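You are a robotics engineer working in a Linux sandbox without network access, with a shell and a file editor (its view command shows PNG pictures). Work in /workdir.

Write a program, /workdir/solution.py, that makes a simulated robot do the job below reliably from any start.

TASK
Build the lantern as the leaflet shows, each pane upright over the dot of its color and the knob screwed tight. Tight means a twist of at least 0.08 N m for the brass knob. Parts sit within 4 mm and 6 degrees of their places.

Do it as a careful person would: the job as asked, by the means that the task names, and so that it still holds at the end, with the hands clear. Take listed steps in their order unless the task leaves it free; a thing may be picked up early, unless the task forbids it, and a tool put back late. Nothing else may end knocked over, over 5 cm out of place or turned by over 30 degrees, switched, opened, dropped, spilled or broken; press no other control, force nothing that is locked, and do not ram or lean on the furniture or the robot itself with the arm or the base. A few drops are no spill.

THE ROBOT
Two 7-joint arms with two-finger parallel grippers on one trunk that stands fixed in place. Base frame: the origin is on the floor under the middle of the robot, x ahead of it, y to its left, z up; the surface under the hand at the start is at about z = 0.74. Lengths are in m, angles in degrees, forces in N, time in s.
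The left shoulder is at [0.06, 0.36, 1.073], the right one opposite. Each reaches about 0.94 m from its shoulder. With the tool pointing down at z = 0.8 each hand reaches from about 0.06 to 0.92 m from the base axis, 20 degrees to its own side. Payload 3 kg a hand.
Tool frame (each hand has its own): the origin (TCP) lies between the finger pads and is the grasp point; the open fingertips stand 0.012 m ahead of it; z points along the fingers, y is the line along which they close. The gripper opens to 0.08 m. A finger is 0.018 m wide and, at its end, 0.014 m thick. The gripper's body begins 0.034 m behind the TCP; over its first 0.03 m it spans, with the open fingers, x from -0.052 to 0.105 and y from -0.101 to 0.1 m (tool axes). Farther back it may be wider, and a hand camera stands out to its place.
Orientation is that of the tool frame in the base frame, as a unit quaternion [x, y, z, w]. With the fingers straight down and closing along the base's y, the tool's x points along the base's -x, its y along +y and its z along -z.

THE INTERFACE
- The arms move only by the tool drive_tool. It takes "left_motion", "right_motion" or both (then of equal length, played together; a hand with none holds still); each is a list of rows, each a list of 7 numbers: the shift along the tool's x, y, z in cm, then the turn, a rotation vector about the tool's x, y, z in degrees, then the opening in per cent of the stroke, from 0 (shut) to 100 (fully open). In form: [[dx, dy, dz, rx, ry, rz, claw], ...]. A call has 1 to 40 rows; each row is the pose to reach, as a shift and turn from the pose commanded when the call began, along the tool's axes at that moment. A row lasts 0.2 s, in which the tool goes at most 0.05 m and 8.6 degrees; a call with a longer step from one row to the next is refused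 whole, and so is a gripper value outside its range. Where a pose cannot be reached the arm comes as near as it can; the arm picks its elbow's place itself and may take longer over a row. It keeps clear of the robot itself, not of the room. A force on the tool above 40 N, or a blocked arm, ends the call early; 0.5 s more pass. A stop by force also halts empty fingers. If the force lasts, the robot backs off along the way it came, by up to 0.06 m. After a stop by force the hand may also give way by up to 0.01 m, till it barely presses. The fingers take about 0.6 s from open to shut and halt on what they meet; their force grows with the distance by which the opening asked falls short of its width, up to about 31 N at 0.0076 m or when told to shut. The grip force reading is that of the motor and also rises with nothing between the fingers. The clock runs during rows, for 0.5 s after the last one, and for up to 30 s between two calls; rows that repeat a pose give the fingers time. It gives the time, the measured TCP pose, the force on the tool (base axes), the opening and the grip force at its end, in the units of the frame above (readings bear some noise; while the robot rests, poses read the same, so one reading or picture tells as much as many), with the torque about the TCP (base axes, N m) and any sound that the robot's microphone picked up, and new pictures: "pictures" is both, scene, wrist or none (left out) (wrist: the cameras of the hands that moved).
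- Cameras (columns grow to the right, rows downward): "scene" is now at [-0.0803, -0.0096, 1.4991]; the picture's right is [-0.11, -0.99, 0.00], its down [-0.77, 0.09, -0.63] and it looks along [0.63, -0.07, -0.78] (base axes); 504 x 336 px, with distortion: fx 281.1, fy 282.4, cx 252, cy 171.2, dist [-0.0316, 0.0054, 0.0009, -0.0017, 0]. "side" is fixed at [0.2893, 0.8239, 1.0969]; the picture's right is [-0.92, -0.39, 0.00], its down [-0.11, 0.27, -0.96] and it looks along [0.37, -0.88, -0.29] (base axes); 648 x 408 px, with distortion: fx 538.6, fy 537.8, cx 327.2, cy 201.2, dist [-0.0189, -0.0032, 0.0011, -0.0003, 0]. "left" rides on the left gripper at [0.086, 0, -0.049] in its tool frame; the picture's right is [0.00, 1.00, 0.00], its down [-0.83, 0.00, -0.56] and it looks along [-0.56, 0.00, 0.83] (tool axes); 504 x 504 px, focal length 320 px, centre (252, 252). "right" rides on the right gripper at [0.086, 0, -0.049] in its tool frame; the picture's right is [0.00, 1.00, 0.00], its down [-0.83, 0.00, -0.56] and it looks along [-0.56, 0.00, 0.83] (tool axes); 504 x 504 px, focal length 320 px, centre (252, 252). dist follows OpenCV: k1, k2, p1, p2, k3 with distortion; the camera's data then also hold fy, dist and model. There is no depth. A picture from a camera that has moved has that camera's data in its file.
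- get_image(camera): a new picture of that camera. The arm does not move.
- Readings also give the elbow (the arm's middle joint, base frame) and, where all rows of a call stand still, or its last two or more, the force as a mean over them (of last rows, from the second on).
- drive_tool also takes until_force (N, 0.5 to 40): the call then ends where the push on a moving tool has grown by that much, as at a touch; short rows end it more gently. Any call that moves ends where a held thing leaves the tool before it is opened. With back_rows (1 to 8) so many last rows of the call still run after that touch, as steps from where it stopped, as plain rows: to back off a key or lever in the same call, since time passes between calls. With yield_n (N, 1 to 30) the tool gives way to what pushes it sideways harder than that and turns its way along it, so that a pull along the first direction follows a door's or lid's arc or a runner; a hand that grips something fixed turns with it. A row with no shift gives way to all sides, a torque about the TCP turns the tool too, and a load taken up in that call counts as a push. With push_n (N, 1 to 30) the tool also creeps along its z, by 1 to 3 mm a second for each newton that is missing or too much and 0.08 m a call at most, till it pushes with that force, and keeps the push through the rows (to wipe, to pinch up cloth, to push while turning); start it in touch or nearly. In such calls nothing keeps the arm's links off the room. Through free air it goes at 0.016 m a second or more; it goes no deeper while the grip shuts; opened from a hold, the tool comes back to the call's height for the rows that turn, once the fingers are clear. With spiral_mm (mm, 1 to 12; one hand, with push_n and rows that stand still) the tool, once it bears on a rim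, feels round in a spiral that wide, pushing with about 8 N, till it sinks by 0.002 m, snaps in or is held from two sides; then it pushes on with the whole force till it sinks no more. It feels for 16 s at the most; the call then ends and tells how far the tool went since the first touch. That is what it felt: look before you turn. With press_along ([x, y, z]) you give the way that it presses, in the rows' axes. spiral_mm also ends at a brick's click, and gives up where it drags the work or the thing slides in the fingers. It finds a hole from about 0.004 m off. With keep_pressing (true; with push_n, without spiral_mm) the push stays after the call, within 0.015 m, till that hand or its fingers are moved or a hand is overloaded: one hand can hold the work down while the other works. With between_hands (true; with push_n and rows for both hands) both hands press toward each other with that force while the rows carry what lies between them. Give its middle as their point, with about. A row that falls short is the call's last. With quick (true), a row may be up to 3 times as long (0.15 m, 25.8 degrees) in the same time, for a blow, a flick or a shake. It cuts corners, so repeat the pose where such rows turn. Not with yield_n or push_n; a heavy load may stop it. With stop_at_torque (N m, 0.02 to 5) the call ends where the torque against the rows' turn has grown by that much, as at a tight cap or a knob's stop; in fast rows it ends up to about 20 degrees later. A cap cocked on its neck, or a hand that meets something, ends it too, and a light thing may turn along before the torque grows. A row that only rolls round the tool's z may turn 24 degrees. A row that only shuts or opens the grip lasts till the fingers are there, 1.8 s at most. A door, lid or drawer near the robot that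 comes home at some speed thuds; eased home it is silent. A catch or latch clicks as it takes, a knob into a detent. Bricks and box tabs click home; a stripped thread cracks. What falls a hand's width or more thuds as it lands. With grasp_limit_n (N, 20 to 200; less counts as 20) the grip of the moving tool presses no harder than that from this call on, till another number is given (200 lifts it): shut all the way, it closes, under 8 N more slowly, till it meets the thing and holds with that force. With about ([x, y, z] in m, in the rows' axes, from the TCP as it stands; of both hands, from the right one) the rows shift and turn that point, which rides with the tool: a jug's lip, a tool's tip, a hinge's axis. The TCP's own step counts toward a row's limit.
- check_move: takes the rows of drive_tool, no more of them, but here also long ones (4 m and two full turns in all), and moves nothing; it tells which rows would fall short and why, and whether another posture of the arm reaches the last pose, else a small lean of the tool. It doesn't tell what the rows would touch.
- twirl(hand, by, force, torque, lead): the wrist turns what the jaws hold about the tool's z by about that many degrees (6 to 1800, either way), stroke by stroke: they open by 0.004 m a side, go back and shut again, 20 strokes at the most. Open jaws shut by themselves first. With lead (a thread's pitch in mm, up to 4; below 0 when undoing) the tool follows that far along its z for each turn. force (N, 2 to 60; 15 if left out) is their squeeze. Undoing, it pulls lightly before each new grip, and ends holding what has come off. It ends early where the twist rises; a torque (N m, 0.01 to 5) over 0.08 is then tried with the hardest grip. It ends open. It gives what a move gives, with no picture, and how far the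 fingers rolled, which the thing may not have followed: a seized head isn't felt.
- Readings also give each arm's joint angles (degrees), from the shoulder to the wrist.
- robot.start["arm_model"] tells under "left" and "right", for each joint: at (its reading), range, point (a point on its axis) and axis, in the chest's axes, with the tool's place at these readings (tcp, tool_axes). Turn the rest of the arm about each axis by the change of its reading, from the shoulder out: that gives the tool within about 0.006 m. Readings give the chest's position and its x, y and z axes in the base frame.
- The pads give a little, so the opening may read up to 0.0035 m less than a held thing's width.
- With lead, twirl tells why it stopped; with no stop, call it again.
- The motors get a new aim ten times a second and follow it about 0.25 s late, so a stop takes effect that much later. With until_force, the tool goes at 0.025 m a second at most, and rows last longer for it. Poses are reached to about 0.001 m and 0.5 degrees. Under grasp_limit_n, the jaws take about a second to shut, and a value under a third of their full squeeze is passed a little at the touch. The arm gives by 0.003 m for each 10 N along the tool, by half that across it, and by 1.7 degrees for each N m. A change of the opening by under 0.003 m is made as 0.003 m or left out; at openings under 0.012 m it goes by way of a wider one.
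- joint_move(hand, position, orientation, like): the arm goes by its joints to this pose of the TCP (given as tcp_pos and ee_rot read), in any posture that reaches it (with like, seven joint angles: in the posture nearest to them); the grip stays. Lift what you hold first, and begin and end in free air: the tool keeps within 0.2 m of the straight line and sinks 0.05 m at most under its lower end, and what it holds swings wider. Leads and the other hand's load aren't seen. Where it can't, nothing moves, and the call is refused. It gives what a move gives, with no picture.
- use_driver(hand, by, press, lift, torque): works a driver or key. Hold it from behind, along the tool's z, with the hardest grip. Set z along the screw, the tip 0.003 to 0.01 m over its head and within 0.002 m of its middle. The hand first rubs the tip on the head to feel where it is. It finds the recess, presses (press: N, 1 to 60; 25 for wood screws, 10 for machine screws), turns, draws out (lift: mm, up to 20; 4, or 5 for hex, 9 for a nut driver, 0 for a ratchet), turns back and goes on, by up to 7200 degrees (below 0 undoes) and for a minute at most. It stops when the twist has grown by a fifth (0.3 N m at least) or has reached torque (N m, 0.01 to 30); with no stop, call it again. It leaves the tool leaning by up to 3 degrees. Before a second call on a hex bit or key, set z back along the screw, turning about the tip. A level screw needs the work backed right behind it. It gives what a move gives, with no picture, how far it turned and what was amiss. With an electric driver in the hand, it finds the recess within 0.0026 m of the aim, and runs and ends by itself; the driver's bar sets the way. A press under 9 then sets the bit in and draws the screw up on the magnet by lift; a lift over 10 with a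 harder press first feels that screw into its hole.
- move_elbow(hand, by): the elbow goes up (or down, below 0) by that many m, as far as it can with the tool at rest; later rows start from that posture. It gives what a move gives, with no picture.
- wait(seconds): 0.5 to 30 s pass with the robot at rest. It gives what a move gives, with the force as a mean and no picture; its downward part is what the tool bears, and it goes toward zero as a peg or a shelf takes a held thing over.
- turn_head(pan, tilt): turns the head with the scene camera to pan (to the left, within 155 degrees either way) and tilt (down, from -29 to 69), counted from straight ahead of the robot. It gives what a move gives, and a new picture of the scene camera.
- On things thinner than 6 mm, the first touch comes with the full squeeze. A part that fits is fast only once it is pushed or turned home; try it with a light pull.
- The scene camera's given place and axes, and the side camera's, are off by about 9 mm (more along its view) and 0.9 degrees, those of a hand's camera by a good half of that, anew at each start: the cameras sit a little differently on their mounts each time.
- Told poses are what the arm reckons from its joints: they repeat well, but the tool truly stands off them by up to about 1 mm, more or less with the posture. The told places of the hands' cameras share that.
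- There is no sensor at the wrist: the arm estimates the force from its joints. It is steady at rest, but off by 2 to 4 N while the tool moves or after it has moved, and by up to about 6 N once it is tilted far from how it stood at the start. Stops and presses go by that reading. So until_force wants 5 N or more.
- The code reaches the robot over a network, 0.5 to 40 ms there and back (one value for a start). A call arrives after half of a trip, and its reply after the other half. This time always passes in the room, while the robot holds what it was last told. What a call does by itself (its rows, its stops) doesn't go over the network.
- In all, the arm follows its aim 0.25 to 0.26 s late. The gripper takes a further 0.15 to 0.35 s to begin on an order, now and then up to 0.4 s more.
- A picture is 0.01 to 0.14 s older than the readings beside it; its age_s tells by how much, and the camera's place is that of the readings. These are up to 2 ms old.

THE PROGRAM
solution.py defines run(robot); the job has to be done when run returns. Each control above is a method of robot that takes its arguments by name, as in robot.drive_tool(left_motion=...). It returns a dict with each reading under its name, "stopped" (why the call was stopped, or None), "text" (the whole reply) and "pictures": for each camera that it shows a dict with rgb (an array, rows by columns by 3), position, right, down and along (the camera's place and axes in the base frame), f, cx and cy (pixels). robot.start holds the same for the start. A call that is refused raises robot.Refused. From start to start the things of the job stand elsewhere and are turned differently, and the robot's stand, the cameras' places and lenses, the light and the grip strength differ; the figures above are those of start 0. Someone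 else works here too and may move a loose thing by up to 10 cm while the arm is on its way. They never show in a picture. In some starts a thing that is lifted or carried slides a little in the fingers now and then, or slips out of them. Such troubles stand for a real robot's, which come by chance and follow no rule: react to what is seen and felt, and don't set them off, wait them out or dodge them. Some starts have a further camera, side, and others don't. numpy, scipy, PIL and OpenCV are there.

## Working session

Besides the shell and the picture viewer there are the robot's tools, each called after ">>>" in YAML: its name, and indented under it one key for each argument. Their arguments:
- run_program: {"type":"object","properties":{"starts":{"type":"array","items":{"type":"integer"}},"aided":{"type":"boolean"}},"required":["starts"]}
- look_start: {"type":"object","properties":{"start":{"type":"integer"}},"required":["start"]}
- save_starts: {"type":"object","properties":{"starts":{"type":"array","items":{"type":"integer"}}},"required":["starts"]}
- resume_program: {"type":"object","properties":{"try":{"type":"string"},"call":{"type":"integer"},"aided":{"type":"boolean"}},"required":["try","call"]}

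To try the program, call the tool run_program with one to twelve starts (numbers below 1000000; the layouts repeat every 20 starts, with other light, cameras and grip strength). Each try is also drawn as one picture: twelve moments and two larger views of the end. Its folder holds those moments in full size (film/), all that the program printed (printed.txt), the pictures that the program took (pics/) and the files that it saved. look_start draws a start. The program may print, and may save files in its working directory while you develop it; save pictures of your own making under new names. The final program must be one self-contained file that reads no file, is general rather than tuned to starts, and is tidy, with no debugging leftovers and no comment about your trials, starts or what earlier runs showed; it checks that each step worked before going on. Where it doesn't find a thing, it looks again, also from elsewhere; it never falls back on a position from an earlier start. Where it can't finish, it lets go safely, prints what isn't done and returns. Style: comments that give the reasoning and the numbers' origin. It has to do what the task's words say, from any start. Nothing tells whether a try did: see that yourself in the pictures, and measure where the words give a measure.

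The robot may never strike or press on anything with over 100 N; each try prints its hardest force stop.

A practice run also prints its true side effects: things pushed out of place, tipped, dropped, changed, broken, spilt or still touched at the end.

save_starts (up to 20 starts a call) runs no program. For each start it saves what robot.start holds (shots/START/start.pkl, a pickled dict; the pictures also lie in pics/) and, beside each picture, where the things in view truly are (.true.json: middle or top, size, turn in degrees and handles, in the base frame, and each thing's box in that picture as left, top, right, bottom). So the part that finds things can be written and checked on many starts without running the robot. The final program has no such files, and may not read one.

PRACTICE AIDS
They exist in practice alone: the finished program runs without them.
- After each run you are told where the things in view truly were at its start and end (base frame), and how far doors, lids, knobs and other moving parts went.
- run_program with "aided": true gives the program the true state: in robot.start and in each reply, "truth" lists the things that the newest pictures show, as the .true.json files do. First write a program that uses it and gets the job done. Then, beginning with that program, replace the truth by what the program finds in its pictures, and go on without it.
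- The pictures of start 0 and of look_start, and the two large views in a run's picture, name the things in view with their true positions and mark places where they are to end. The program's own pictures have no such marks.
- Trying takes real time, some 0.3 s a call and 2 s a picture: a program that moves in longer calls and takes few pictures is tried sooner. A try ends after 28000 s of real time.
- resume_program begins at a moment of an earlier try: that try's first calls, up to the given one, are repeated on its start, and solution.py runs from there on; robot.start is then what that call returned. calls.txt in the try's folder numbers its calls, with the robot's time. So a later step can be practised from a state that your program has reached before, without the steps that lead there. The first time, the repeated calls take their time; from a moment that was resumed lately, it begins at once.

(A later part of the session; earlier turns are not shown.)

```bash
cd /workdir; cat dev/s2_vision.py
```

```text
# ----------------------------------------------------------------------------------------------
# Seeing: a model is laid over a picture and moved till its edges lie on the picture's edges.
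# ----------------------------------------------------------------------------------------------

# Each colour is a line in the plane (log red/green, log green/blue), counted from the table's own
# colour, which cancels the light and the white balance: its two ends and its width, as measured on
# the parts from shade to highlight. A pane's line runs from its pale glass to its printed picture.
COLOURS = {
    "table": (0.0, 0.0, 0.005, 0.01, 0.03),
    "dark wood": (0.24, 0.18, 0.32, 0.31, 0.04), "light wood": (0.20, 0.32, 0.30, 0.48, 0.035),
    "copper": (0.38, 0.33, 0.58, 0.55, 0.05), "brass": (0.19, 0.55, 0.33, 1.30, 0.07),
    "white": (0.045, 0.08, 0.07, 0.125, 0.028), "paper": (0.045, 0.06, 0.06, 0.10, 0.025),
    "red": (0.30, 0.08, 0.95, 0.07, 0.06), "yellow": (0.11, 0.33, 0.21, 1.12, 0.045),
    "green": (-0.08, 0.18, -0.54, 0.51, 0.05), "blue": (-0.03, -0.10, -0.34, -0.48, 0.04)}
PANE_COLOURS = ("red", "yellow", "green", "blue")


def sample(image, uv):
    """The image's values at the pixel places uv (any shape, the last axis column and row)."""
    flat = np.asarray(uv, np.float32).reshape(-1, 2)
    rows = np.pad(flat, ((0, 1024 - len(flat) % 1024), (0, 0))).reshape(-1, 1024, 2)
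    values = cv2.remap(image, rows, None, cv2.INTER_LINEAR).reshape(-1, *image.shape[2:])
    return values[:len(flat)].reshape(*uv.shape[:-1], *image.shape[2:])


class Camera:
    """What is learnt about a hand's camera. All its views share it, so a later calibration also
    improves the pictures taken before it."""

    def __init__(self):
        self.mount = np.eye(4)      # the correction of the told pose
        self.grey = None            # the table's place in the colour plane


class View:
    """A picture of a hand's camera, taken with the tool at `tool` and its fingers `width` apart."""

    def __init__(self, picture, camera, tool, width):
        self.told = np.eye(4)
        axes = np.stack([picture["right"], picture["down"], picture["along"]], 1)
        self.told[:3, :3] = Rotation.from_matrix(axes).as_matrix()
        self.told[:3, 3] = picture["position"]
        self.camera = camera
        self.f, self.centre = picture["f"], np.array([picture["cx"], picture["cy"]]) - 0.5
        self.rgb = np.asarray(picture["rgb"], np.float32)
        self.size = np.array(self.rgb.shape[1::-1])
        self.fingers = Thing("fingers", finger_shape(width), pose=tool)
        self.cache = {}

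    @property
    def pose(self):
        return self.told @ self.camera.mount

    def project(self, points):
        local = (points - self.pose[:3, 3]) @ self.pose[:3, :3]
        return local[..., :2] / np.maximum(local[..., 2:], 1e-3) * self.f + self.centre

    def inside(self, uv, margin=4):
        return ((uv > margin) & (uv < self.size - 1 - margin)).all(-1)

    def sees(self, points, things):
        """Which points lie in the picture with no thing and no finger in front of them."""
        seen = self.inside(self.project(points))
        for thing in [self.fingers, *things]:
            index = np.flatnonzero(seen)
            back = inverse(thing.pose)
            start, eye = apply(back, points[index]), apply(back, self.pose[:3, 3])
            for planes in thing.shape.solids:
                # Clip each line of sight to the solid, shrunk so that it does not hide its own skin.
                near = start @ planes[:, :3].T + planes[:, 3] + 0.15 * MM
                far = eye @ planes[:, :3].T + planes[:, 3] + 0.15 * MM
                cut = near / np.where(near == far, 1e-12, near - far)
                enter = np.where(near > 0, np.where(far > 0, 2.0, cut), 0.0).max(1)
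                leave = np.where((near <= 0) & (far > 0), cut, 1.0).min(1)
                seen[index[enter < leave]] = False
        return seen

    def edges_of(self, things, scene):
        """The points, directions and weights of the things' edges that this camera can see."""
        points, directions, weights = [], [], []
        for thing in things:
            edges = thing.shape.edges
            sight = unit(apply(inverse(thing.pose), self.pose[:3, 3]) - edges[:, :3])
            first, second = (sight * edges[:, 6:9]).sum(1) > 0.03, (sight * edges[:, 9:12]).sum(1) > 0.03
            edges = edges[np.where(edges[:, 12] > 0, first | second, first != second)]
            points.append(apply(thing.pose, edges[:, :3]))
            directions.append(edges[:, 3:6] @ thing.pose[:3, :3].T)
            weights.append(edges[:, 13])
        points, directions, weights = np.vstack(points), np.vstack(directions), np.concatenate(weights)
        seen = self.sees(points, {*things, *scene})
        return points[seen], directions[seen], weights[seen]

    def skin_of(self, thing, scene):
        """The pixels of the thing's skin that this camera can see."""
        skin = thing.shape.skin
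        sight = unit(apply(inverse(thing.pose), self.pose[:3, 3]) - skin[:, :3])
        points = apply(thing.pose, skin[(sight * skin[:, 3:]).sum(1) > 0.15, :3])
        return self.project(points[self.sees(points, {thing, *scene})])

    def across(self, points, directions):
        """The edge points' pixels, and the unit vectors across the edges there."""
        uv = self.project(points)
        along = unit(self.project(points + directions * MM) - uv)
        return uv, np.stack([-along[..., 1], along[..., 0]], -1)

    def slopes(self):
        """The colour gradients in units of this picture's own grain. The square root evens out
        the contrast between dark and bright parts."""
        if "slopes" not in self.cache:
            image = cv2.GaussianBlur(np.sqrt(self.rgb + 10), (0, 0), 0.5)
            gx, gy = cv2.Scharr(image, -1, 1, 0), cv2.Scharr(image, -1, 0, 1)
            grain = max(np.median(np.linalg.norm(gx, axis=2)), 1.5)
            self.cache["slopes"] = gx / grain, gy / grain
        return self.cache["slopes"]

    def nearest_edges(self, uv, normals, reach):
        """For each point, how far across (pixels) the best edge within reach lies, and its strength
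        between 0 and 1."""
        steps = np.arange(-reach - 1, reach + 1.01, 0.5)
        line = uv[:, None] + steps[:, None] * normals[:, None]
        along = np.stack([normals[:, 1], -normals[:, 0]], 1)[:, None]
        gx, gy = (sum(sample(g, line + k * along) for k in (-1, 0, 1)) / 3 for g in self.slopes())
        slope = np.linalg.norm(gx * normals[:, None, :1] + gy * normals[:, None, 1:], axis=2)
        before, here, after = slope[:, :-4], slope[:, 2:-2], slope[:, 4:]
        peak = (here >= slope[:, 1:-3]) & (here > slope[:, 3:-1])
        strength = peak * here ** 2 / (here ** 2 + 4.0 ** 2)
        best = np.argmax(strength * here ** 0.25 * np.exp(-0.5 * (steps[2:-2] / reach) ** 2), 1)
        before, here, after, strength = (a[np.arange(len(uv)), best] for a in (before, here, after, strength))
        shift = 0.5 * (before - after) / np.minimum(before - 2 * here + after, -1e-6)
        return steps[2:-2][best] + np.clip(shift, -0.6, 0.6), strength

    def edge_field(self, blur):
        """Per pixel, the edge direction as a double-angle vector whose length saturates at 1."""
        if blur not in self.cache:
            gx, gy = self.slopes()
            xx, yy, xy = (gx * gx).sum(2), (gy * gy).sum(2), (gx * gy).sum(2)
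            field = np.dstack([xx - yy, 2 * xy]) / (xx + yy + 5.0 ** 2)[..., None]
            self.cache[blur] = cv2.GaussianBlur(field, (0, 0), blur)
        return self.cache[blur]

    def tints(self):
        """Each pixel's place in the colour plane."""
        if "tints" not in self.cache:
            self.cache["tints"] = -np.diff(np.log(cv2.GaussianBlur(self.rgb, (0, 0), 0.8) + 8), axis=2)
        return self.cache["tints"]

    def learn_grey(self):
        """In a wide view, the table is the coolest large surface."""
        uv = self.project(np.mgrid[0.25:0.8:0.008, -0.6:0.6:0.008, TABLE:TABLE:1j].reshape(3, -1).T)
        below = sample(cv2.GaussianBlur(self.tints(), (0, 0), 2), uv[self.inside(uv)])
        warmth = below.sum(1)
        self.camera.grey = np.median(below[warmth < np.percentile(warmth, 25) + 0.03], 0)

    def likeness(self, colours, uv):
        """How well the pixels uv match the best of these colours, from 0 to 1."""
        tints, best = sample(self.tints(), uv) - self.camera.grey, 0.0
        for colour in colours:
            *ends, width = COLOURS[colour]
            offset, span = tints - ends[:2], np.subtract(ends[2:], ends[:2])
            offset = offset - np.clip(offset @ span / (span @ span), 0, 1)[..., None] * span
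            best = np.maximum(best, np.exp(-0.5 * (offset ** 2).sum(-1) / width ** 2))
        return best

    def evidence(self, colours, scene, table):
        """For each pixel, the depth of the known thing that it should show, and how far it speaks
        for (0.7) or against (-0.9) a stray thing of these colours in front of that."""
        uv, eye = np.indices(self.size, float).T, self.pose[:3, 3]
        rays = np.dstack([(uv - self.centre) / self.f, np.ones(uv.shape[:2])]) @ self.pose[:3, :3].T
        depth = (TABLE - eye[2]) / np.minimum(rays[..., 2], -0.05)
        on_table = apply(inverse(table.pose), eye + rays * depth[..., None])[..., 0] > 0
        usual = np.where(on_table, self.likeness(["table"], uv), self.likeness(["light wood", "dark wood"], uv))
        for thing in [self.fingers, *scene]:
            outline = self.project(apply(thing.pose, thing.shape.corners))
            box = ((uv >= outline.min(0)) & (uv <= outline.max(0))).all(-1)
            first = depth[box]
            for planes in thing.shape.solids:
                rate = rays[box] @ (thing.pose[:3, :3] @ planes[:, :3].T)
                cut = -(planes[:, :3] @ apply(inverse(thing.pose), eye) + planes[:, 3]) / np.where(rate == 0, 1e-12, rate)
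                enter, leave = np.where(rate < 0, cut, 0).max(1), np.where(rate < 0, np.inf, cut).min(1)
                first = np.where(enter < leave, np.minimum(first, enter), first)
            # The leaflet has pictures of all parts, so any colour is usual there.
            hit = self.likeness(thing.colours, uv[box]) if thing.name != "leaflet" else 1.0
            usual[box], depth[box] = np.where(first < depth[box], hit, usual[box]), first
        return np.dstack([depth, self.likeness(colours, uv) - 0.6 * usual - 0.3]).astype(np.float32)


def move_together(things, change):
    for thing in things:
        thing.pose = change @ thing.pose


def fit(things, views, scene, spread, reaches=(3, 2, 1.5), about=None):
    """Move the things as one body till their edges lie on those in the views (Gauss-Newton with
    robust weights). spread is how far each of the six freedoms of the pose `about` (else the first
    thing's) may be off; 0 holds it. Gives the share of the visible edges found within a pixel."""
    body = origin = things[0].pose if about is None else about
    spread = np.asarray(spread, float)
    found = 0.0
    for reach in reaches:
        matches = []
        for view in views:
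            points, directions, weights = view.edges_of(things, scene)
            if len(points) >= 5:
                uv, normals = view.across(points, directions)
                offset, strength = view.nearest_edges(uv, normals, reach)
                matches.append((view, apply(inverse(body), points), normals, uv + offset[:, None] * normals, strength, weights))
        if not matches:
            return 0.0
        strength, weights = (np.concatenate([match[k] for match in matches]) for k in (4, 5))
        for _ in range(4):
            rows, misses = [], []
            for view, local, normals, target, _, _ in matches:
                to_camera = inverse(view.pose) @ body
                seen = apply(to_camera, local)
                misses.append(((target - view.project(apply(body, local))) * normals).sum(1))
                slope = np.c_[normals, -(normals * seen[:, :2]).sum(1) / seen[:, 2]] * view.f / seen[:, 2:]
                slope = slope @ to_camera[:3, :3]
                rows.append(np.hstack([slope, np.cross(local, slope)]))
            rows, miss = np.vstack(rows) * spread, np.concatenate(misses)
            weight = weights * strength / (1 + (miss / (0.3 * reach)) ** 2) ** 2
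            gone = between(origin, body) / np.where(spread > 0, spread, np.inf)
            step = np.linalg.solve(rows.T * weight @ rows + np.eye(6), rows.T @ (weight * miss) - gone)
            moved = body @ nudge(*step * spread)
            move_together(things, moved @ inverse(body))
            body = moved
        found = float(np.average((np.abs(miss) < 1.0) & (strength > 0.3), weights=weights))
    return found


def search(things, views, scene, changes, blur, about=None):
    """Try all these changes (rows of six, in the axes of `about`) and keep the one under which the
    things' edges meet the most edges in the views. Gives that score."""
    origin = things[0].pose if about is None else about
    changes = np.asarray(changes, float)
    turns = origin[:3, :3] @ Rotation.from_rotvec(changes[:, 3:]).as_matrix()
    places = apply(origin, changes[:, :3])
    total, count = np.zeros(len(changes)), 0
    for view in views:
        points, directions, weights = view.edges_of(things, scene)
        if len(points) < 10:
            continue
        keep = np.searchsorted(np.cumsum(weights), (np.arange(160) + 0.5) / 160 * weights.sum())
        local, heading = apply(inverse(origin), points[keep]), directions[keep] @ origin[:3, :3]
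        uv, normals = view.across(local @ turns.transpose(0, 2, 1) + places[:, None], heading @ turns.transpose(0, 2, 1))
        field = sample(view.edge_field(blur), uv)
        nx, ny = normals[..., 0], normals[..., 1]
        total += (field[..., 0] * (nx * nx - ny * ny) + field[..., 1] * 2 * nx * ny).mean(1) * weights.sum()
        count += weights.sum()
    if not count:
        return 0.0
    move_together(things, origin @ nudge(*changes[np.argmax(total)]) @ inverse(origin))
    return total.max() / count


def grid(**ranges):
    """All changes with each named freedom (x, y, z, rx, ry, rz) within (half range, step)."""
    axes = [np.arange(-round(ranges[k][0] / ranges[k][1]), round(ranges[k][0] / ranges[k][1]) + 1) * ranges[k][1]
            if k in ranges else [0.0] for k in ("x", "y", "z", "rx", "ry", "rz")]
    return np.array(list(itertools.product(*axes)))


def colour_share(things, views, scene, colours=None):
    """The share of the things' visible skin that has their colour (or these colours)."""
    matches = [view.likeness(colours or thing.colours, view.skin_of(thing, scene)) > 0.25
               for view in views for thing in things]
    matches = np.concatenate(matches)
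    return float(matches.mean()) if len(matches) >= 3 else 0.0


def level_at(thing):
    """A level pose at the thing's place: the axes in which it slides and turns on the table."""
    return upright(*apply(thing.pose, thing.shape.corners).mean(0)[:2], TABLE)


ON_TABLE = np.array([5 * MM, 5 * MM, 0, 0, 0, 5 * DEG])

# A plan of all the table that the arms reach, and a good way beyond.
CELL = 4 * MM
PLAN = np.moveaxis(np.indices((240, 400)), 0, -1) * CELL + [0.10, -0.80]


def colour_plan(views, colours, height):
    """How well each cell of the plan, taken at this height over the table, shows these colours."""
    size = PLAN.shape[:2]
    points = np.dstack([PLAN, np.full(size, TABLE + height)])
    total, views_here = np.zeros(size), np.full(size, 0.3)
    for view in views:
        seen = view.sees(points.reshape(-1, 3), []).reshape(size)
        total[seen] += view.likeness(colours, view.project(points[seen]))
        views_here += seen
    return (total / views_here).astype(np.float32)


def mean_under(plan, points, yaw):
    """For each cell, the plan's mean under these points, set down there and turned by yaw."""
    index = np.round(apply(upright(yaw=yaw), points)[:, :2] / CELL).astype(int)
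    half = np.abs(index).max()
    kernel = np.zeros((2 * half + 1,) * 2, np.float32)
    np.add.at(kernel, tuple((index + half).T), 1 / len(points))
    return cv2.filter2D(plan, -1, kernel, borderType=cv2.BORDER_CONSTANT)


def likely_places(things, views, scene, yaws, count=6):
    """Poses for level_at(things[0]) at which the things' bodies fill up with their colours, and the
    table round them does not. Each layer of 20 mm is looked up at its own height."""
    skin = apply(inverse(level_at(things[0])), np.vstack([apply(t.pose, t.shape.skin[:, :3]) for t in things]))
    layers = (skin[:, 2] // 0.02).clip(0)
    colours = {colour for thing in things for colour in thing.colours}
    plans = {layer: colour_plan(views, colours, skin[layers == layer, 2].mean()) for layer in np.unique(layers)}
    around = np.mgrid[-0.2:0.2:CELL, -0.2:0.2:CELL, 0:1].reshape(3, -1).T
    walls = ConvexHull(skin[:, :2]).equations
    ring = around[np.abs((around[:, :2] @ walls[:, :2].T + walls[:, 2]).max(1) - 15 * MM) < 6 * MM]
    scores = np.array([sum(mean_under(plan, skin[layers == layer], yaw) * np.mean(layers == layer) for layer, plan in plans.items())
                       - mean_under(plans[min(plans)], ring, yaw) for yaw in yaws])
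    for other in scene:
        # No two things stand in the same spot.
        outline = np.round((apply(other.pose, other.shape.corners)[:, :2] - PLAN[0, 0]) / CELL).astype(np.int32)
        scores *= cv2.fillConvexPoly(np.ones(PLAN.shape[:2], np.uint8), cv2.convexHull(outline[:, ::-1].copy()), 0)
    best = scores.max()
    for _ in range(count):
        k, i, j = np.unravel_index(np.argmax(scores), scores.shape)
        if scores[k, i, j] < max(0.1, 0.4 * best):
            return
        yield upright(*PLAN[i, j], TABLE, yaws[k])
        scores[max(0, k - 1):k + 2, max(0, i - 4):i + 5, max(0, j - 4):j + 5] = 0


def locate(things, views, scene, yaws, height=0.0):
    """Look for the things, as one body, anywhere on the table and turned by any of these yaws, and
    leave them at the best place. height is how far the cameras may be off along their view. Gives
    the quality: the share of edges found times the share of skin of the right colour."""
    others = [thing for thing in scene if thing not in things]
    origin, start = level_at(things[0]), [thing.pose for thing in things]
    turn = (10 * DEG, 2.5 * DEG) if len(yaws) > 1 else (0, 1)
    best, best_poses = 0.0, start
    for place in list(likely_places(things, views, others, yaws)):
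        for thing, pose in zip(things, start):
            thing.pose = place @ inverse(origin) @ pose
        search(things, views, others, grid(x=(15 * MM, 3 * MM), y=(15 * MM, 3 * MM), rz=turn), 1.8, level_at(things[0]))
        spread = ON_TABLE * [1, 1, 0, 0, 0, len(yaws) > 1] + [0, 0, height, 0, 0, 0]
        quality = fit(things, views, others, spread, (4, 3, 2, 1.5), level_at(things[0]))
        quality *= colour_share(things, views, [*others, *things])
        if quality > best:
            best, best_poses = quality, [thing.pose for thing in things]
    for thing, pose in zip(things, best_poses):
        thing.pose = pose
    return best


def locate_leaflet(leaflet, views, scene, behind):
    """The wall may have the paper's colour too, so look for the board's foot, at an x over `behind`:
    a strip of paper 420 mm long, with bare table before it and beyond both its ends."""
    paper, yaws = colour_plan(views, leaflet.colours, 5 * MM), range(-30, 31, 3)
    strip = np.mgrid[0.004:0.03:CELL, -0.208:0.209:CELL, 0:1].reshape(3, -1).T
    end = strip[np.abs(strip[:, 1]) < 15 * MM]
    ends = np.vstack([end + [0, 0.235, 0], end - [0, 0.235, 0]])
    scores = np.array([mean_under(paper, strip, yaw) - mean_under(paper, strip * [-1, 1, 1], yaw)
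                       - mean_under(paper, ends, yaw) for yaw in yaws])
    k, i, j = np.unravel_index(np.argmax(scores * (PLAN[..., 0] > behind)), scores.shape)
    leaflet.pose = upright(*PLAN[i, j], TABLE, yaws[k])
    search([leaflet], views, scene, grid(x=(6 * MM, 3 * MM), y=(36 * MM, 3 * MM), rz=(3 * DEG, 1 * DEG)), 1.8)
    return fit([leaflet], views, scene, ON_TABLE, (4, 3, 2))


def locate_table(table, views, before):
    """The table's near edge, at an x under `before`: its colour lies beyond that line, not short of it."""
    top, yaws = colour_plan(views, ["table"], 0), range(-12, 13, 2)
    strip = np.mgrid[0.004:0.04:CELL, -0.4:0.4:CELL, 0:1].reshape(3, -1).T
    middle = PLAN.shape[1] // 2
    scores = np.array([(mean_under(top, strip, yaw) - mean_under(top, strip * [-1, 1, 1], yaw))[:, middle] for yaw in yaws])
    k, i = np.unravel_index(np.argmax(scores * (PLAN[:, middle, 0] < before)), scores.shape)
    table.pose = upright(*PLAN[i, middle], TABLE, yaws[k])
    return fit([table], views, [], [3 * MM, 0, 0, 0, 0, DEG], (4, 2))


ASKEW = np.repeat([3 * MM, 4 * DEG], 3)
CUBE = Rotation.create_group("O")


def locate_fallen(part, views, scene, table, around, radius, guesses=()):
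    """Look for a part that may lie in any attitude, within `radius` of a point, and leave it at
    the best pose. Thousands of poses climb at random toward where the pictures show stray pixels
    of its colour; the best of them, and the guesses, are then fitted to the edges. Gives the quality."""
    random = np.random.default_rng(0)
    others = [thing for thing in scene if thing is not part]
    maps = [view.evidence(part.colours, others, table) for view in views]
    corners = part.shape.corners - part.shape.middle
    body = random.permutation(np.vstack([part.shape.skin[:, :3], part.shape.edges[::8, :3]]))[:80] - part.shape.middle

    def support(points):
        total = -1.0 * (points[..., 2] < TABLE - 2 * MM)
        for view, known in zip(views, maps):
            depth, speaks = np.moveaxis(sample(known, view.project(points)), -1, 0)
            total += speaks * (apply(inverse(view.pose), points)[..., 2] < depth + 3 * MM) / len(views)
        return total

    def score(turns, places):
        return support(0.94 * body @ turns.as_matrix().transpose(0, 2, 1) + places[:, None]).mean(1)

    # Start with some point of the body on a promising spot; half of the poses lie flat on the table.
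    count = 3000
    spots = around + random.uniform(-radius, radius, (200000, 3))
    spots[:, 2] = TABLE + np.abs(spots[:, 2] - TABLE) * random.uniform(0, 1, len(spots)) ** (radius > 0.1)
    spots = spots[np.argsort(-support(spots) + random.uniform(0, 0.2, len(spots)))[:count]]
    flat = Rotation.from_rotvec(random.uniform(0, 2 * np.pi, (count // 2, 1)) * UP) * CUBE[random.integers(24, size=count // 2)]
    turns = Rotation.concatenate([flat, Rotation.from_quat(random.normal(size=(count // 2, 4)))])
    places = spots - turns.apply(random.choice(body, count))
    places[:count // 2, 2] = TABLE - (corners @ flat.as_matrix()[:, 2].T).min(0)
    best, size = score(turns, places), np.linalg.norm(corners, axis=1).max()
    for stride in np.geomspace(0.3, 0.02, 70):
        steps = random.normal(size=(len(best), 6)) * stride * random.integers(2, size=(len(best), 6))
        new_turns, new_places = Rotation.from_rotvec(steps[:, 3:]) * turns, places + steps[:, :3] * size
        tried = score(new_turns, new_places)
        better = (tried > best)[:, None]
        best = np.maximum(best, tried)
        keep = np.argsort(-best)[:int(0.965 * len(best))]
        turns = Rotation.from_quat(np.where(better, new_turns.as_quat(), turns.as_quat())[keep])
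        places, best = np.where(better, new_places, places)[keep], best[keep]

    def rate(pose):
        part.pose = pose
        edges = fit([part], views, others, ASKEW, (4, 3, 2, 1.5), part.middle)
        speaks = support(apply(part.middle, 0.94 * body)).mean()
        return edges * np.clip(0.6 + speaks, 0, 1), part.pose

    # An outline is much the same end for end, so try the winner turned over in all likely ways too.
    poses = [nudge(*place, *turn) @ nudge(*-part.shape.middle) for place, turn in zip(places[:60:5], turns[:60:5].as_rotvec())]
    quality, part.pose = max(map(rate, [*guesses, *poses]), key=lambda rated: rated[0])
    turns = Rotation.from_matrix(part.pose[:3, :3]) * CUBE
    scores = score(turns, np.tile(part.middle[:3, 3], (24, 1)))
    poses = [nudge(*part.middle[:3, 3], *turn) @ nudge(*-part.shape.middle) for turn in turns[scores > scores.max() - 0.25].as_rotvec()]
    quality, part.pose = max([(quality + 0.005, part.pose), *map(rate, poses)], key=lambda rated: rated[0])
    return quality


def calibrate(base, views, scene):
    """Find how this hand's camera truly sits, from views of the base: only the right mount makes
    the base stand level on the table, at one and the same place, in all of them. Gives the
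    largest disagreement that is left (m)."""
    top, sightings = nudge(z=BASE_TOP * MM), []
    for view in views:
        copy = Thing(base.name, base.shape, base.colours, base.pose)
        search([copy], [view], scene, grid(x=(0.024, 0.003), y=(0.024, 0.003), z=(0.018, 0.006)), 2.5)
        if fit([copy], [view], scene, np.repeat([0.01, 1.5 * DEG], 3), (5, 3, 2, 1.5), copy.pose @ top) < 0.6:
            return np.inf
        sightings.append(inverse(view.pose) @ copy.pose @ top)

    def misfit(x):
        stands = upright(x[0], x[1], TABLE, x[2]) @ top
        # The arm is off by about 0.7 mm; a picture tells a tilt to 0.35 and a turn to 0.12 degrees.
        rows = [between(stands, view.told @ nudge(*x[3:]) @ seen) / np.r_[[0.7 * MM] * 3, np.array([0.35, 0.35, 0.12]) * DEG]
                for view, seen in zip(views, sightings)]
        return np.concatenate(rows + [x[3:] / np.repeat([8 * MM, 0.6 * DEG], 3)])

    x = least_squares(misfit, [*base.at[:2], yaw_of(base.pose), 0, 0, 0, 0, 0, 0], x_scale="jac").x
    left = np.abs(misfit(x)[:-6].reshape(-1, 6)[:, :3]).max() * 0.7 * MM
    views[0].camera.mount, base.pose = nudge(*x[3:]), upright(x[0], x[1], TABLE, x[2])
    return left
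```

```bash
cd /workdir; cat dev/s3_arm.py
```

```text
# ----------------------------------------------------------------------------------------------
# Moving
# ----------------------------------------------------------------------------------------------

# About where a hand's camera is, in the tool's axes (from the task): good for aiming it.
CAMERA = nudge(0.086, 0, -0.049) @ nudge(ry=-34 * DEG) @ nudge(rz=90 * DEG)

# The arm takes up its aim in whole millimetres and half degrees, along and about the base's axes.
NOTCH = np.repeat([1 * MM, 0.5 * DEG], 3)


def hand_pose(x=0.0, y=0.0, z=0.0, yaw=0.0, pitch=0.0):
    """The tool pointing down. At yaw 0 its camera is on the robot's side and looks ahead; a
    positive pitch tips the fingers away from the camera's side."""
    return upright(x, y, z, yaw) @ nudge(ry=(180 - pitch) * DEG)


def raised(pose, by):
    return nudge(z=by) @ pose


def at_height(pose, z):
    return raised(pose, z - pose[2, 3])


def clearance(pose, opening, points):
    """The least distance between these points and the hand, taken as boxes in the tool's axes that
    reach up without end, so that it holds for the way down too."""
    gap = opening / 2 / MM
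    boxes = np.array([  # x from, x to, y from, y to, z of the underside; from the task's figures
        [-9, 9, gap, gap + 14, 12], [-9, 9, -gap - 14, -gap, 12],           # fingertips
        [-12, 12, gap, gap + 27, -10], [-12, 12, -gap - 27, -gap, -10],     # fingers
        [-34, 34, -104, 104, -34], [-52, 52, -104, 104, -60],               # body
        [0, 110, -25, 25, -34], [-90, 110, -104, 104, -135]]) * MM          # camera, wrist
    x, y, z = apply(inverse(pose), points).T[:, :, None]
    outside = np.stack([np.maximum(boxes[:, 0] - x, x - boxes[:, 1]), np.maximum(boxes[:, 2] - y, y - boxes[:, 3]), z - boxes[:, 4]])
    return (np.linalg.norm(outside.clip(0), axis=0) + outside.max(0).clip(max=0)).min()


def underside(pose):
    """The height of the hand's lowest point: a corner of the fingertips, body, wrist or camera."""
    corners = [[x, y * side, z] for side in (1, -1) for x, y, z in
               ((9, 30, 12), (-9, 30, 12), (34, 104, -34), (-34, 104, -34), (-52, 40, -60), (-90, 40, -135), (110, 25, -34))]
    return apply(pose, np.array(corners) * MM)[:, 2].min()


def lean_of(pose):
    """The angle (degrees) between the fingers and straight down."""
    return 180 - tilt_of(pose)


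class Slipped(Exception):
    """The held part has left the fingers."""


class Arm:
    def __init__(self, robot, name):
        self.robot, self.name = robot, name
        self.side = 1 if name == "left" else -1
        self.shoulder = np.array([0.06, 0.36 * self.side, 1.073])
        self.camera = Camera()
        self.claw = 100.0           # the opening last asked for, in per cent
        self.held = None            # the part between the fingers ...
        self.hold = None            # ... and its pose in the tool's axes
        self.offset = np.zeros(3)   # what is to be added to the tool's reading
        self.pairs = []             # the tool's reading and the camera's told place, at each look
        self.note(robot.start)

    def note(self, reply):
        self.reading = nudge(*reply[self.name + "_tcp_pos"])
        self.reading[:3, :3] = Rotation.from_quat(reply[self.name + "_ee_rot"]).as_matrix()
        self.pose = nudge(*self.offset) @ self.reading
        self.width, self.joints = reply[self.name + "_grip_width"], reply[self.name + "_joint angles"]
        if self.held:
            self.held.pose = self.pose @ self.hold
            # The pads give by up to 1.3 mm on these parts.
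            if "left the tool" in (reply["stopped"] or "") or self.width < self.held.width - 2.2 * MM:
                raise Slipped
        return reply

    def learn_offset(self, picture):
        """The tool's reading is shifted against the told places of its camera, by which all things
        are found. As the hand turns, that shift stays (1 mm or so) while the camera's place on the
        hand (3 mm or so off the task's figure) turns along: least squares tell them apart."""
        self.pairs.append((self.reading, picture["position"]))
        rows = [np.c_[np.eye(3), tool[:3, :3]] for tool, _ in self.pairs] + [np.diag(0.15 / np.repeat([1.0, 3.0], 3))]
        misses = [place - (tool @ CAMERA)[:3, 3] for tool, place in self.pairs] + [np.zeros(6)]
        self.offset = np.linalg.lstsq(np.vstack(rows), np.concatenate(misses), rcond=None)[0][:3]

    def middle_yaw(self, pose):
        """The yaw at which the last joint is in the middle of its range, with the tool there."""
        x, y = pose[:2, 3] - self.shoulder[:2]
        return np.arctan2(y, x) / DEG - 45 * self.side

    def roll(self, pose):
        """The last joint's angle for this pose; its range is 164 degrees either way."""
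        return wrap(np.arctan2(-pose[0, 1], pose[1, 1]) / DEG - self.middle_yaw(pose))

    def spare_reach(self, pose):
        """By the arm's model the wrist lies 0.207 m behind the TCP and 0.088 m aside, toward the
        shoulder, and gets 0.719 m from the shoulder with the elbow at its straightest."""
        out = apply(pose, [0, 0, -0.207]) - self.shoulder
        along = out @ pose[:3, 2]
        return 0.719 - np.hypot(along, np.sqrt(out @ out - along ** 2) - 0.088)

    def within_reach(self, pose):
        """The pose, drawn toward the shoulder if need be: good enough to take a picture from."""
        inward = unit(self.shoulder[:2] - pose[:2, 3])
        while self.spare_reach(pose) < 15 * MM:
            pose = nudge(*inward * 5 * MM) @ pose
        return pose

    def path(self, start, end, shares):
        """Poses along the straight line. The yaw goes the way round that the last joint allows."""
        yaws = [self.middle_yaw(pose) + self.roll(pose) for pose in (start, end)]
        first, last = (upright(yaw=-yaw) @ nudge(*-pose[:3, 3]) @ pose for yaw, pose in zip(yaws, (start, end)))
        return [upright(*(start[:3, 3] * (1 - s) + end[:3, 3] * s), yaws[0] * (1 - s) + yaws[1] * s)
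                @ first @ nudge(*between(first, last) * s) for s in shares]

    def rows(self, origin, poses):
        return {self.name + "_motion": [[*(between(origin, pose) * np.repeat([100, 1 / DEG], 3)).tolist(), self.claw] for pose in poses]}

    def can_pass(self, *poses):
        """Whether the robot reckons that the arm gets from here through these poses."""
        steps = [step for a, b in zip([self.pose, *poses], poses) for step in self.path(a, b, (0.25, 0.5, 0.75, 1))]
        try:
            return "would fall short" not in self.robot.check_move(**self.rows(self.pose, steps))["text"]
        except self.robot.Refused:
            return False

    def drive(self, poses, **options):
        """Go through these poses. Gives the reason if the robot stopped short."""
        for k in range(0, len(poses), 20):      # 20 rows turn by under 180 degrees
            rows = self.rows(poses[k - 1] if k else self.pose, poses[k:k + 20])
            stopped = self.note(self.robot.drive_tool(**rows, **options))["stopped"]
            if stopped:
                return stopped
        return None

    def notched(self, target, extra=((0,) * 6,)):
        """Poses near the target, one for each extra step, that lie whole notches from this one.
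        The arm makes such a step truly; any other it rounds in a way that cannot be foreseen."""
        here, turned = nudge(*self.pose[:3, 3]), nudge(*-self.pose[:3, 3]) @ self.pose
        step = np.round(between(here, target @ inverse(turned)) / NOTCH) * NOTCH
        return [here @ nudge(*(step + more)) @ turned for more in extra]

    def move(self, target):
        """A straight move that starts and ends softly. Its fastest row is 1.5 times its mean one,
        and a row may go 0.05 m and 8.6 degrees."""
        target = self.notched(target)[0]
        probe = self.path(self.pose, target, [0, 0.1])
        step = between(*probe) * 10
        count = int(max(np.linalg.norm(step[:3]) / 0.028, np.linalg.norm(step[3:]) / DEG / 5.2)) + 2
        shares = np.arange(1, count + 1) / count
        return self.drive(self.path(self.pose, target, shares ** 2 * (3 - 2 * shares)))

    def feel(self, target, step=2 * MM, force=7.0):
        """A slow move that ends at a touch; says whether it did. The force reading is up to 4 N off."""
        target = self.notched(target)[0]
        count = int(np.linalg.norm(target[:3, 3] - self.pose[:3, 3]) / step) + 1
        return bool(self.drive(self.path(self.pose, target, np.arange(1, count + 1) / count), until_force=force))

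    def aim_here(self):
        """Up to half a notch of an earlier order may still be open, and be made good as a whole one
        at any time. An order for the very pose that the tool has clears it."""
        try:
            self.note(self.robot.joint_move(hand=self.name, position=self.reading[:3, 3].tolist(), like=self.joints,
                                            orientation=Rotation.from_matrix(self.pose[:3, :3]).as_quat().tolist()))
        except self.robot.Refused:
            pass

    def set_fingers(self, opening):
        self.claw = float(np.clip(opening / 0.08 * 100, 0, 100))
        self.drive([self.pose] * 3)

    def look(self):
        """A picture, once the arm has settled."""
        settled = self.note(self.robot.wait(seconds=0.5))
        picture = self.robot.get_image(camera=self.name)["pictures"][self.name]
        self.learn_offset(picture)
        self.note(settled)
        view = View(picture, self.camera, self.pose, self.width)
        if self.camera.grey is None:
            view.learn_grey()
        return view
```

```bash
cd /workdir; cat dev/s4_job.py
```

```text
# ----------------------------------------------------------------------------------------------
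# The job
# ----------------------------------------------------------------------------------------------

# Heights of the parts' undersides over the table in the finished lantern (mm).
CUP_Z, LIGHT_Z, POST_Z, FRAME_Z, ROOF_Z, KNOB_Z = 18.0, 22.0, 6.5, 123.0, 133.0, 191.2
QUARTERS, HALVES, ALL_ROUND = range(0, 360, 90), (0, 180), range(0, 360, 15)
FOUND = 0.25        # the least quality at which a thing counts as seen


class Trouble(Exception):
    """A step that cannot be finished."""


class Part(Thing):
    """A thing to set in. The fingers close on `width`, from `opening`, at a height of `grip` and
    `aside` of its middle. It may be turned by any of `turns`, and it can first touch `entry` over
    its seat. All in mm. A hand that leans by one of `pitches` reaches farther."""

    def __init__(self, name, shape, colours, width, opening, grip, turns, entry, aside=0.0, pitches=(0,), pose=None):
        super().__init__(name, shape, colours, pose)
        self.width, self.opening, self.entry = width * MM, opening * MM, entry * MM
        self.grips = [upright(yaw=yaw) @ hand_pose(0, side * MM, grip * MM, pitch=pitch)
                      for pitch in pitches for yaw in turns for side in {aside, -aside}]
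        self.seat = None


def top_of(thing):
    return apply(thing.pose, thing.shape.corners)[:, 2].max()


def points_of(things):
    return np.vstack([apply(t.pose, np.vstack([t.shape.edges[::2, :3], t.shape.skin[:, :3], t.shape.corners])) for t in things])


def best_order(scores):
    """For each row the column that it gets, when no column is used twice."""
    return max(itertools.permutations(range(len(scores))), key=lambda order: sum(row[k] for row, k in zip(scores, order)))


class Job:
    def __init__(self, robot):
        self.robot = robot
        self.arms = self.left, self.right = Arm(robot, "left"), Arm(robot, "right")
        self.base = Thing("base", base_shape(), ["dark wood"])
        self.leaflet = Thing("leaflet", leaflet_shape(), ["paper"])
        self.cup = Part("cup", cup_shape(), ["brass"], 46, 62, 21, ALL_ROUND, BASE_TOP - CUP_Z)
        self.light = Part("tea light", light_shape(), ["white"], 38, 54, 32, ALL_ROUND, CUP_Z + 20 - LIGHT_Z)
        self.frame = Part("top frame", frame_shape(), ["dark wood"], 31, 47, 16, QUARTERS, POST_Z + POST_TOP - FRAME_Z, aside=48.5)
        self.roof = Part("roof", roof_shape(), ["copper"], 30, 46, 51, QUARTERS, 8)
        self.knob = Part("knob", knob_shape(), ["brass"], 26, 42, 22, ALL_ROUND, 5)
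        # Posts and panes stand in blocks, 5 mm over the table.
        self.posts = [Part("post", post_shape(), ["light wood"], 18, 34, 113, QUARTERS, BASE_TOP - POST_Z,
                           pitches=(0, 12, 24, -12), pose=upright(x * MM, 0, TABLE + 5 * MM)) for x in (-75, -25, 25, 75)]
        self.panes = [Part("pane", pane_shape(), PANE_COLOURS, 3, 18, 92, HALVES, POST_Z + POST_TOP - BASE_TOP,
                           pitches=(0, -12), pose=upright(0, y * MM, TABLE + 5 * MM)) for y in (-60, -20, 20, 60)]
        # A group is what moves as one body when it is pushed about; its first thing is on the table.
        self.lantern = [self.base]
        self.post_group = [Thing("post block", block_shape(100, 30, 20), ["light wood"]), *self.posts]
        self.pane_group = [Thing("pane block", block_shape(55, 80, 18), ["light wood"]), *self.panes]
        self.groups = [self.lantern, self.post_group, self.pane_group,
                       [self.frame], [self.roof], [self.cup], [self.light], [self.knob]]
        self.scene = []         # the things whose places are known
        self.active = None      # the arm that is out over the table

    # ---- Getting about

    def park(self, arm):
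        self.travel(arm, hand_pose(0.42, 0.42 * arm.side, 1.12))
        self.active = None

    def travel(self, arm, target):
        """Up, across and down: 25 mm over all that stands on the table, and clear of the leaflet."""
        if self.active not in (arm, None):
            self.park(self.active)
        self.active = arm
        standing = [top_of(thing) for thing in self.scene if thing not in (arm.held, self.leaflet)]
        hang = max(12 * MM, arm.pose[2, 3] - apply(arm.held.pose, arm.held.shape.corners)[:, 2].min() if arm.held else 0)
        floor = max(standing + [TABLE + (5 + POST_TOP) * MM]) + hang + 25 * MM
        board = points_of([self.leaflet])
        for z in np.arange(floor, 1.1, 0.01) if floor < 1.1 else [floor]:
            start, end = (at_height(pose, max(pose[2, 3], z)) for pose in (arm.pose, target))
            if self.leaflet not in self.scene or all(clearance(pose, 0.08, board) > 15 * MM
                                                     for pose in arm.path(start, end, np.linspace(0, 1, 20))):
                break
        for pose in (start, end, target):
            if np.abs(between(arm.pose, pose)).max() > 1 * MM and arm.move(pose):
                raise Trouble(f"the {arm.name} arm was stopped on its way")

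    def look_from(self, arm, x, y, z, yaw=0.0):
        """A picture with the camera there, looking steeply down."""
        turned = hand_pose(x, y, z, yaw, pitch=-15)
        self.travel(arm, arm.within_reach(turned @ nudge(*-CAMERA[:3, 3])))
        return arm.look()

    def look_at(self, arm, point, distance, yaw, pitch=0.0):
        turned = hand_pose(*point, yaw, pitch)
        self.travel(arm, arm.within_reach(turned @ nudge(*-apply(CAMERA, [0, 0, distance]))))
        return arm.look()

    # ---- Finding things

    def group_of(self, thing):
        return next(group for group in self.groups if thing in group)

    def search_for(self, group, views, height=0.0):
        """Try to find the group in these views."""
        is_round = group[0] in (self.cup, self.light, self.knob)
        period = 90 if len(group) == 1 else 180
        if locate(group, views, self.scene, [0] if is_round else range(-period // 2, period // 2, 10), height) < FOUND:
            return False
        self.scene += [thing for thing in group if thing not in self.scene]
        return True

    def survey(self):
        """Look the table over, calibrate each hand's camera on the base, then find all things."""
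        views = []
        for arm in self.arms:
            arm.move(at_height(arm.pose, 1.12))
            views.append(self.look_from(arm, 0.38, 0.31 * arm.side, 1.2))
            self.park(arm)
        for arm in reversed(self.arms):
            views.append(self.look_from(arm, 0.46, 0.06 * arm.side, 1.2))
            if not self.search_for(self.lantern, views[-1:], 10 * MM):
                raise Trouble("the base was not found")
            if self.leaflet not in self.scene:
                locate_leaflet(self.leaflet, views[-1:], self.scene, self.base.at[0])
                self.scene.append(self.leaflet)
            top = self.base.at + BASE_TOP * MM * UP
            close = [self.look_at(arm, top + [0, aside, 0], 0.26, yaw * arm.side, pitch)
                     for aside, yaw, pitch in ((0.07, 0, -15), (-0.07, 0, -15), (0, 50, 0), (0, -80, 0))]
            if calibrate(self.base, close, []) > 3 * MM:
                raise Trouble(f"the {arm.name} camera could not be calibrated")
        locate_leaflet(self.leaflet, views, self.scene, self.base.at[0])
        for group in self.groups[1:]:
            if not self.search_for(group, views):
                raise Trouble(f"the {group[0].name} was not found")
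        dots = np.c_[SIDES * DOT, np.full(4, BASE_TOP)] * MM
        scores = [sum(view.likeness([colour], view.project(apply(self.base.pose, dots))) for view in close) for colour in PANE_COLOURS]
        self.dots = dict(zip(PANE_COLOURS, best_order(scores)))
        scores = [[colour_share([pane], views, self.scene, [colour]) for colour in PANE_COLOURS] for pane in self.panes]
        for pane, k in zip(self.panes, best_order(scores)):
            pane.colours, pane.name = [PANE_COLOURS[k]], PANE_COLOURS[k] + " pane"

    def track(self, group, views):
        """Bring a group's pose up to date from close views. Says whether it is still there."""
        move_together(group, upright(*group[0].at[:2], TABLE, yaw_of(group[0].pose)) @ inverse(group[0].pose))
        turns = group[0] not in (self.cup, self.light, self.knob)
        search(group, views, self.scene, grid(x=(6 * MM, 1.5 * MM), y=(6 * MM, 1.5 * MM), rz=(2 * DEG * turns, DEG)), 1.5, level_at(group[0]))
        quality = fit(group, views, self.scene, [3 * MM, 3 * MM, 1 * MM, 0, 0, 3 * DEG * turns], about=level_at(group[0]))
        return quality * colour_share(group, views, self.scene) > FOUND

    def find_again(self, arm, group):
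        """Somebody has moved the group, by 0.1 m at most. Look from above, from more and more sides."""
        x, y, _ = group[0].at
        views = []
        for dx, dy in ((-0.12, 0), (-0.1, 0.12), (-0.1, -0.12), (-0.25, 0)):
            views.append(self.look_from(arm, max(x + dx, 0.28), y + dy, 1.15))
            if self.search_for(group, views):
                return
        raise Trouble(f"the {group[0].name} was not found again")

    def turn_post(self, post, views):
        """Turn the post's model till its grooves lie where the views show them."""
        stood, scores = post.pose, []
        for yaw in QUARTERS:
            post.pose, score = stood @ upright(yaw=yaw), 0.0
            for view in views:
                points, directions, weights = view.edges_of([post], self.scene)
                offset, strength = view.nearest_edges(*view.across(points, directions), 1.5)
                score += weights @ (strength * (np.abs(offset) < 1.2) - 0.4)
            scores.append(score)
        post.pose = stood @ upright(yaw=QUARTERS[np.argmax(scores)])
        return np.argmax(scores)

    # ---- Planning

    def plan(self, part, seats):
        """The arm, grip and seat that leave the most room (m, up to 15 mm) both where the part is
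        taken and where it is set in. Gives that room first."""
        others = [thing for thing in self.scene if thing is not part]
        around_part, around_seat = points_of(others), points_of([t for t in others if t in self.posts or t not in self.lantern])
        carried = max(top_of(t) for t in others if t is not self.leaflet) + 25 * MM

        def room(arm, pose, grip, points):
            # The arm must reach there at carrying height too, and keep 15 degrees off its last joint's end.
            reach, roll = min(arm.spare_reach(pose), arm.spare_reach(at_height(pose, carried + grip[2, 3]))), abs(arm.roll(pose))
            least = min(reach, (149 - roll) * MM, 15 * MM)
            if least > 0:
                least = min(least, clearance(pose, part.opening, points))
            # Where the room is the same, an upright hand near its shoulder with a straight wrist is best.
            return least - 15 * MM * abs(grip[2, 0]) + 0.02 * min(reach, 0.1) - 0.01 * MM * roll

        best = (-np.inf,)
        for arm, grip in itertools.product(self.arms, part.grips):
            taking = room(arm, part.pose @ grip, grip, around_part)
            for seat in seats if taking > best[0] else []:
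                both = min(taking, room(arm, self.base.pose @ seat @ grip, grip, around_seat))
                if both > best[0]:
                    best = both, arm, grip, seat
        return best

    # ---- Taking a part

    def take(self, arm, part, grip):
        """Says whether the part is now in the hand."""
        group = self.group_of(part)
        arm.set_fingers(part.opening)
        self.travel(arm, raised(part.pose @ grip, 0.09))
        clear = top_of(part) - (part.pose @ grip)[2, 3] + (12 + 6) * MM
        for lift in (clear + 0.02, clear):
            views = [arm.look()]
            if not self.track(group, views):
                self.find_again(arm, group)
                return False
            if len(group) > 1:
                fit([part], views, self.scene, [0.5 * MM, 0.5 * MM, 0, DEG, DEG, 2 * DEG])
            if part in self.posts and self.turn_post(part, views):
                return False
            arm.move(raised(part.pose @ grip, lift))
        touched = arm.feel(part.pose @ grip, 4 * MM)
        if not touched:
            arm.set_fingers(0)
        if touched or abs(arm.width - part.width) > 2.5 * MM:
            arm.set_fingers(part.opening)
            arm.move(raised(arm.pose, 0.06))
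            return False
        arm.held, arm.hold = part, inverse(arm.pose) @ part.pose
        group.remove(part)
        return True

    # ---- Setting it in

    def check_hold(self, arm, view):
        """Measure how the part lies between the fingers; it can only slide in their plane."""
        part = arm.held
        turns = part not in (self.cup, self.light, self.knob)
        spread = [1.5 * MM, 1 * MM, 1 * MM, 0.5 * DEG, 1.5 * DEG, DEG * turns]
        search([part], [view], self.scene, grid(y=(2 * MM, 0.25 * MM), rx=(DEG, 0.5 * DEG), rz=(2 * DEG * turns, 0.5 * DEG)), 1.0, arm.pose)
        quality, kept = fit([part], [view], self.scene, spread, (4, 3, 2, 1.5), arm.pose), part.pose
        search([part], [view], self.scene, grid(x=(8 * MM, MM), z=(10 * MM, MM), ry=(12 * DEG, DEG)), 1.3, arm.pose)
        slid = fit([part], [view], self.scene, spread, about=arm.pose)
        if slid < quality + 0.08:
            part.pose = kept
        arm.hold = inverse(arm.pose) @ part.pose
        return max(quality, slid)

    def goal_of(self, part, seat, view=None):
        """Where the part belongs. What rests on another part goes by that part's own place."""
        guide = {self.light: self.cup, self.roof: self.frame, self.knob: self.roof}.get(part)
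        if view:
            # A camera's tilt that is 0.3 degrees off would shift the posts' tops by 0.6 mm.
            tall = len(self.lantern) > 4
            fit(self.lantern, [view], self.scene, [MM, MM, MM, 0.3 * DEG * tall, 0.3 * DEG * tall, DEG], (2, 1.5))
        if not guide:
            return self.base.pose @ seat
        if view:
            fit([guide], [view], self.scene, [0.4 * MM, 0.4 * MM, 0, 0, 0, 0.5 * DEG * (guide is not self.cup)], (2, 1.5))
        return guide.pose @ inverse(guide.seat) @ seat

    def line_up(self, arm, seat, aside):
        """Bring the held part to 3 mm over its way in. Part and lantern are measured in the same
        picture, so the errors of arm and camera cancel."""
        part = arm.held
        # How far it may be off, in its own axes: a pane has only 0.5 mm to either side.
        play = np.array([1.5, 0.2, 2.0, 1.5, 1.5, 0.35] if part in self.panes else [0.6, 0.6, 2.0, 0.6, 0.6, 1.0]) * np.repeat([MM, DEG], 3)
        nearby = grid(x=(2 * MM, MM), y=(2 * MM, MM), rx=(NOTCH[3], NOTCH[3]), ry=(NOTCH[3], NOTCH[3]))
        self.travel(arm, raised(self.goal_of(part, seat), part.entry + 0.035) @ inverse(arm.hold))
        for gap in [15 * MM] + [3 * MM] * 6:
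            view = arm.look()
            self.check_hold(arm, view)
            if not self.track(self.lantern, [view]):
                raise Trouble("the lantern is not where it was")
            goal = self.goal_of(part, seat, view)
            over = nudge(*arm.pose[:3, :2] @ aside) @ goal @ nudge(z=part.entry + gap)

            def miss(tool):
                return np.linalg.norm(between(over, tool @ arm.hold) / play)

            best = min(arm.notched(over @ inverse(arm.hold), nearby), key=miss)
            if miss(arm.pose) < max(1.2, miss(best) + 0.4):
                break
            arm.move(best)
        return goal

    def lower(self, arm, goal):
        """Feel the part into its way, then down to its seat. Gives how far short of it it is."""
        part = arm.held

        def short():
            return part.at[2] - goal[2, 3]

        inside = part.entry - 5 * MM
        arm.aim_here()
        arm.feel(raised(arm.pose, inside - short()), 1 * MM, 7 if part in self.panes else 11)
        if short() < inside + 2.5 * MM:
            if short() > 4 * MM:
                arm.feel(raised(arm.pose, 3 * MM - short()), 4 * MM, 10)
            if short() < 5 * MM:
                arm.feel(raised(arm.pose, -8 * MM - short()), 1 * MM, 10)
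        return short()

    def put(self, arm, seat):
        part = arm.held
        # A picture tells least along its line of sight, the tool's x: that is where to try next.
        step = 0.4 * MM if part in self.panes else 0.9 * MM
        for aside in ((0, 0), (0, 0), (1, 0), (-1, 0), (0, 1), (0, -1), (2, 0), (-2, 0), (1, 1), (-1, -1), (1, -1), (-1, 1)):
            goal = self.line_up(arm, seat, np.multiply(aside, [0.9 * MM, step]))
            if self.lower(arm, goal) < 2.7 * MM:
                break
            arm.move(raised(arm.pose, 0.02))
        else:
            raise Trouble(f"the {part.name} does not go in")
        if part is self.knob:
            self.screw(arm)
        arm.held = None
        arm.set_fingers(part.opening)
        part.pose, part.seat = goal, seat
        self.lantern.append(part)
        arm.move(raised(arm.pose, 0.06))
        view = arm.look()
        self.track(self.lantern, [view])
        fit([part], [view], self.scene, [1 * MM, 1 * MM, 1 * MM, DEG, DEG, DEG], (4, 3, 2, 1.5))
        part.pose = self.base.pose @ seat

    def screw(self, arm):
        rolled = 0.0
        for _ in range(5):
            reply = arm.note(self.robot.twirl(hand=arm.name, by=1800, torque=0.12, lead=1.0))
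            rolled += reply["fingers rolled"]
            if reply["stopped"] and "twist" not in reply["stopped"]:
                break
            if reply["stopped"] and reply["fingers rolled"] < 15:
                return rolled
        raise Trouble("the knob does not get tight")

    def install(self, choose):
        for attempt in range(5):
            part, seats = choose()
            room, arm, grip, seat = self.plan(part, seats)
            if room < -2 * MM:
                raise Trouble(f"no hand can bring the {part.name} to its place")
            if self.take(arm, part, grip):
                return self.put(arm, seat)
        raise Trouble(f"the {part.name} could not be picked up")

    def next_post(self):
        """The socket that is hardest to serve comes first, while all posts are still to be had."""
        seats = [upright(z=POST_Z * MM, yaw=yaw) @ nudge(-SOCKET * MM, -SOCKET * MM) for yaw in QUARTERS]
        taken = [post.seat[:2, 3] for post in self.posts if post in self.lantern]
        free = [seat for seat in seats if all(np.linalg.norm(seat[:2, 3] - place) > 0.02 for place in taken)]
        loose = [post for post in self.posts if post not in self.lantern]
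        offers = [max(((self.plan(post, [seat])[0], post, seat) for post in loose), key=lambda offer: offer[0]) for seat in free]
        _, post, seat = min(offers, key=lambda offer: offer[0])
        return post, [seat]

    def build(self):
        def centred(z, turns):
            return [upright(z=z * MM, yaw=yaw) for yaw in turns]

        self.survey()
        self.install(lambda: (self.cup, centred(CUP_Z, ALL_ROUND)))
        self.install(lambda: (self.light, centred(LIGHT_Z, ALL_ROUND)))
        block = self.post_group[0]
        views = [self.look_at(self.left, [*block.at[:2], TABLE + 0.11], 0.2, yaw, -10) for yaw in (-30, 30)]
        self.track(self.post_group, views)
        for post in self.posts:
            fit([post], views, self.scene, [0.5 * MM, 0.5 * MM, 0, DEG, DEG, 2 * DEG])
            self.turn_post(post, views)
        for _ in self.posts:
            self.install(self.next_post)
        for pane in self.panes:
            side = upright(z=BASE_TOP * MM, yaw=90 * self.dots[pane.colours[0]]) @ upright(SOCKET * MM, yaw=90)
            self.install(lambda: (pane, [side @ upright(yaw=yaw) for yaw in HALVES]))
        self.install(lambda: (self.frame, centred(FRAME_Z, QUARTERS)))
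        self.install(lambda: (self.roof, centred(ROOF_Z, QUARTERS)))
        self.install(lambda: (self.knob, centred(KNOB_Z, ALL_ROUND)))
        self.park(self.active)


def run(robot):
    job = Job(robot)
    try:
        job.build()
    except Trouble as trouble:
        print("Not finished:", trouble)
```

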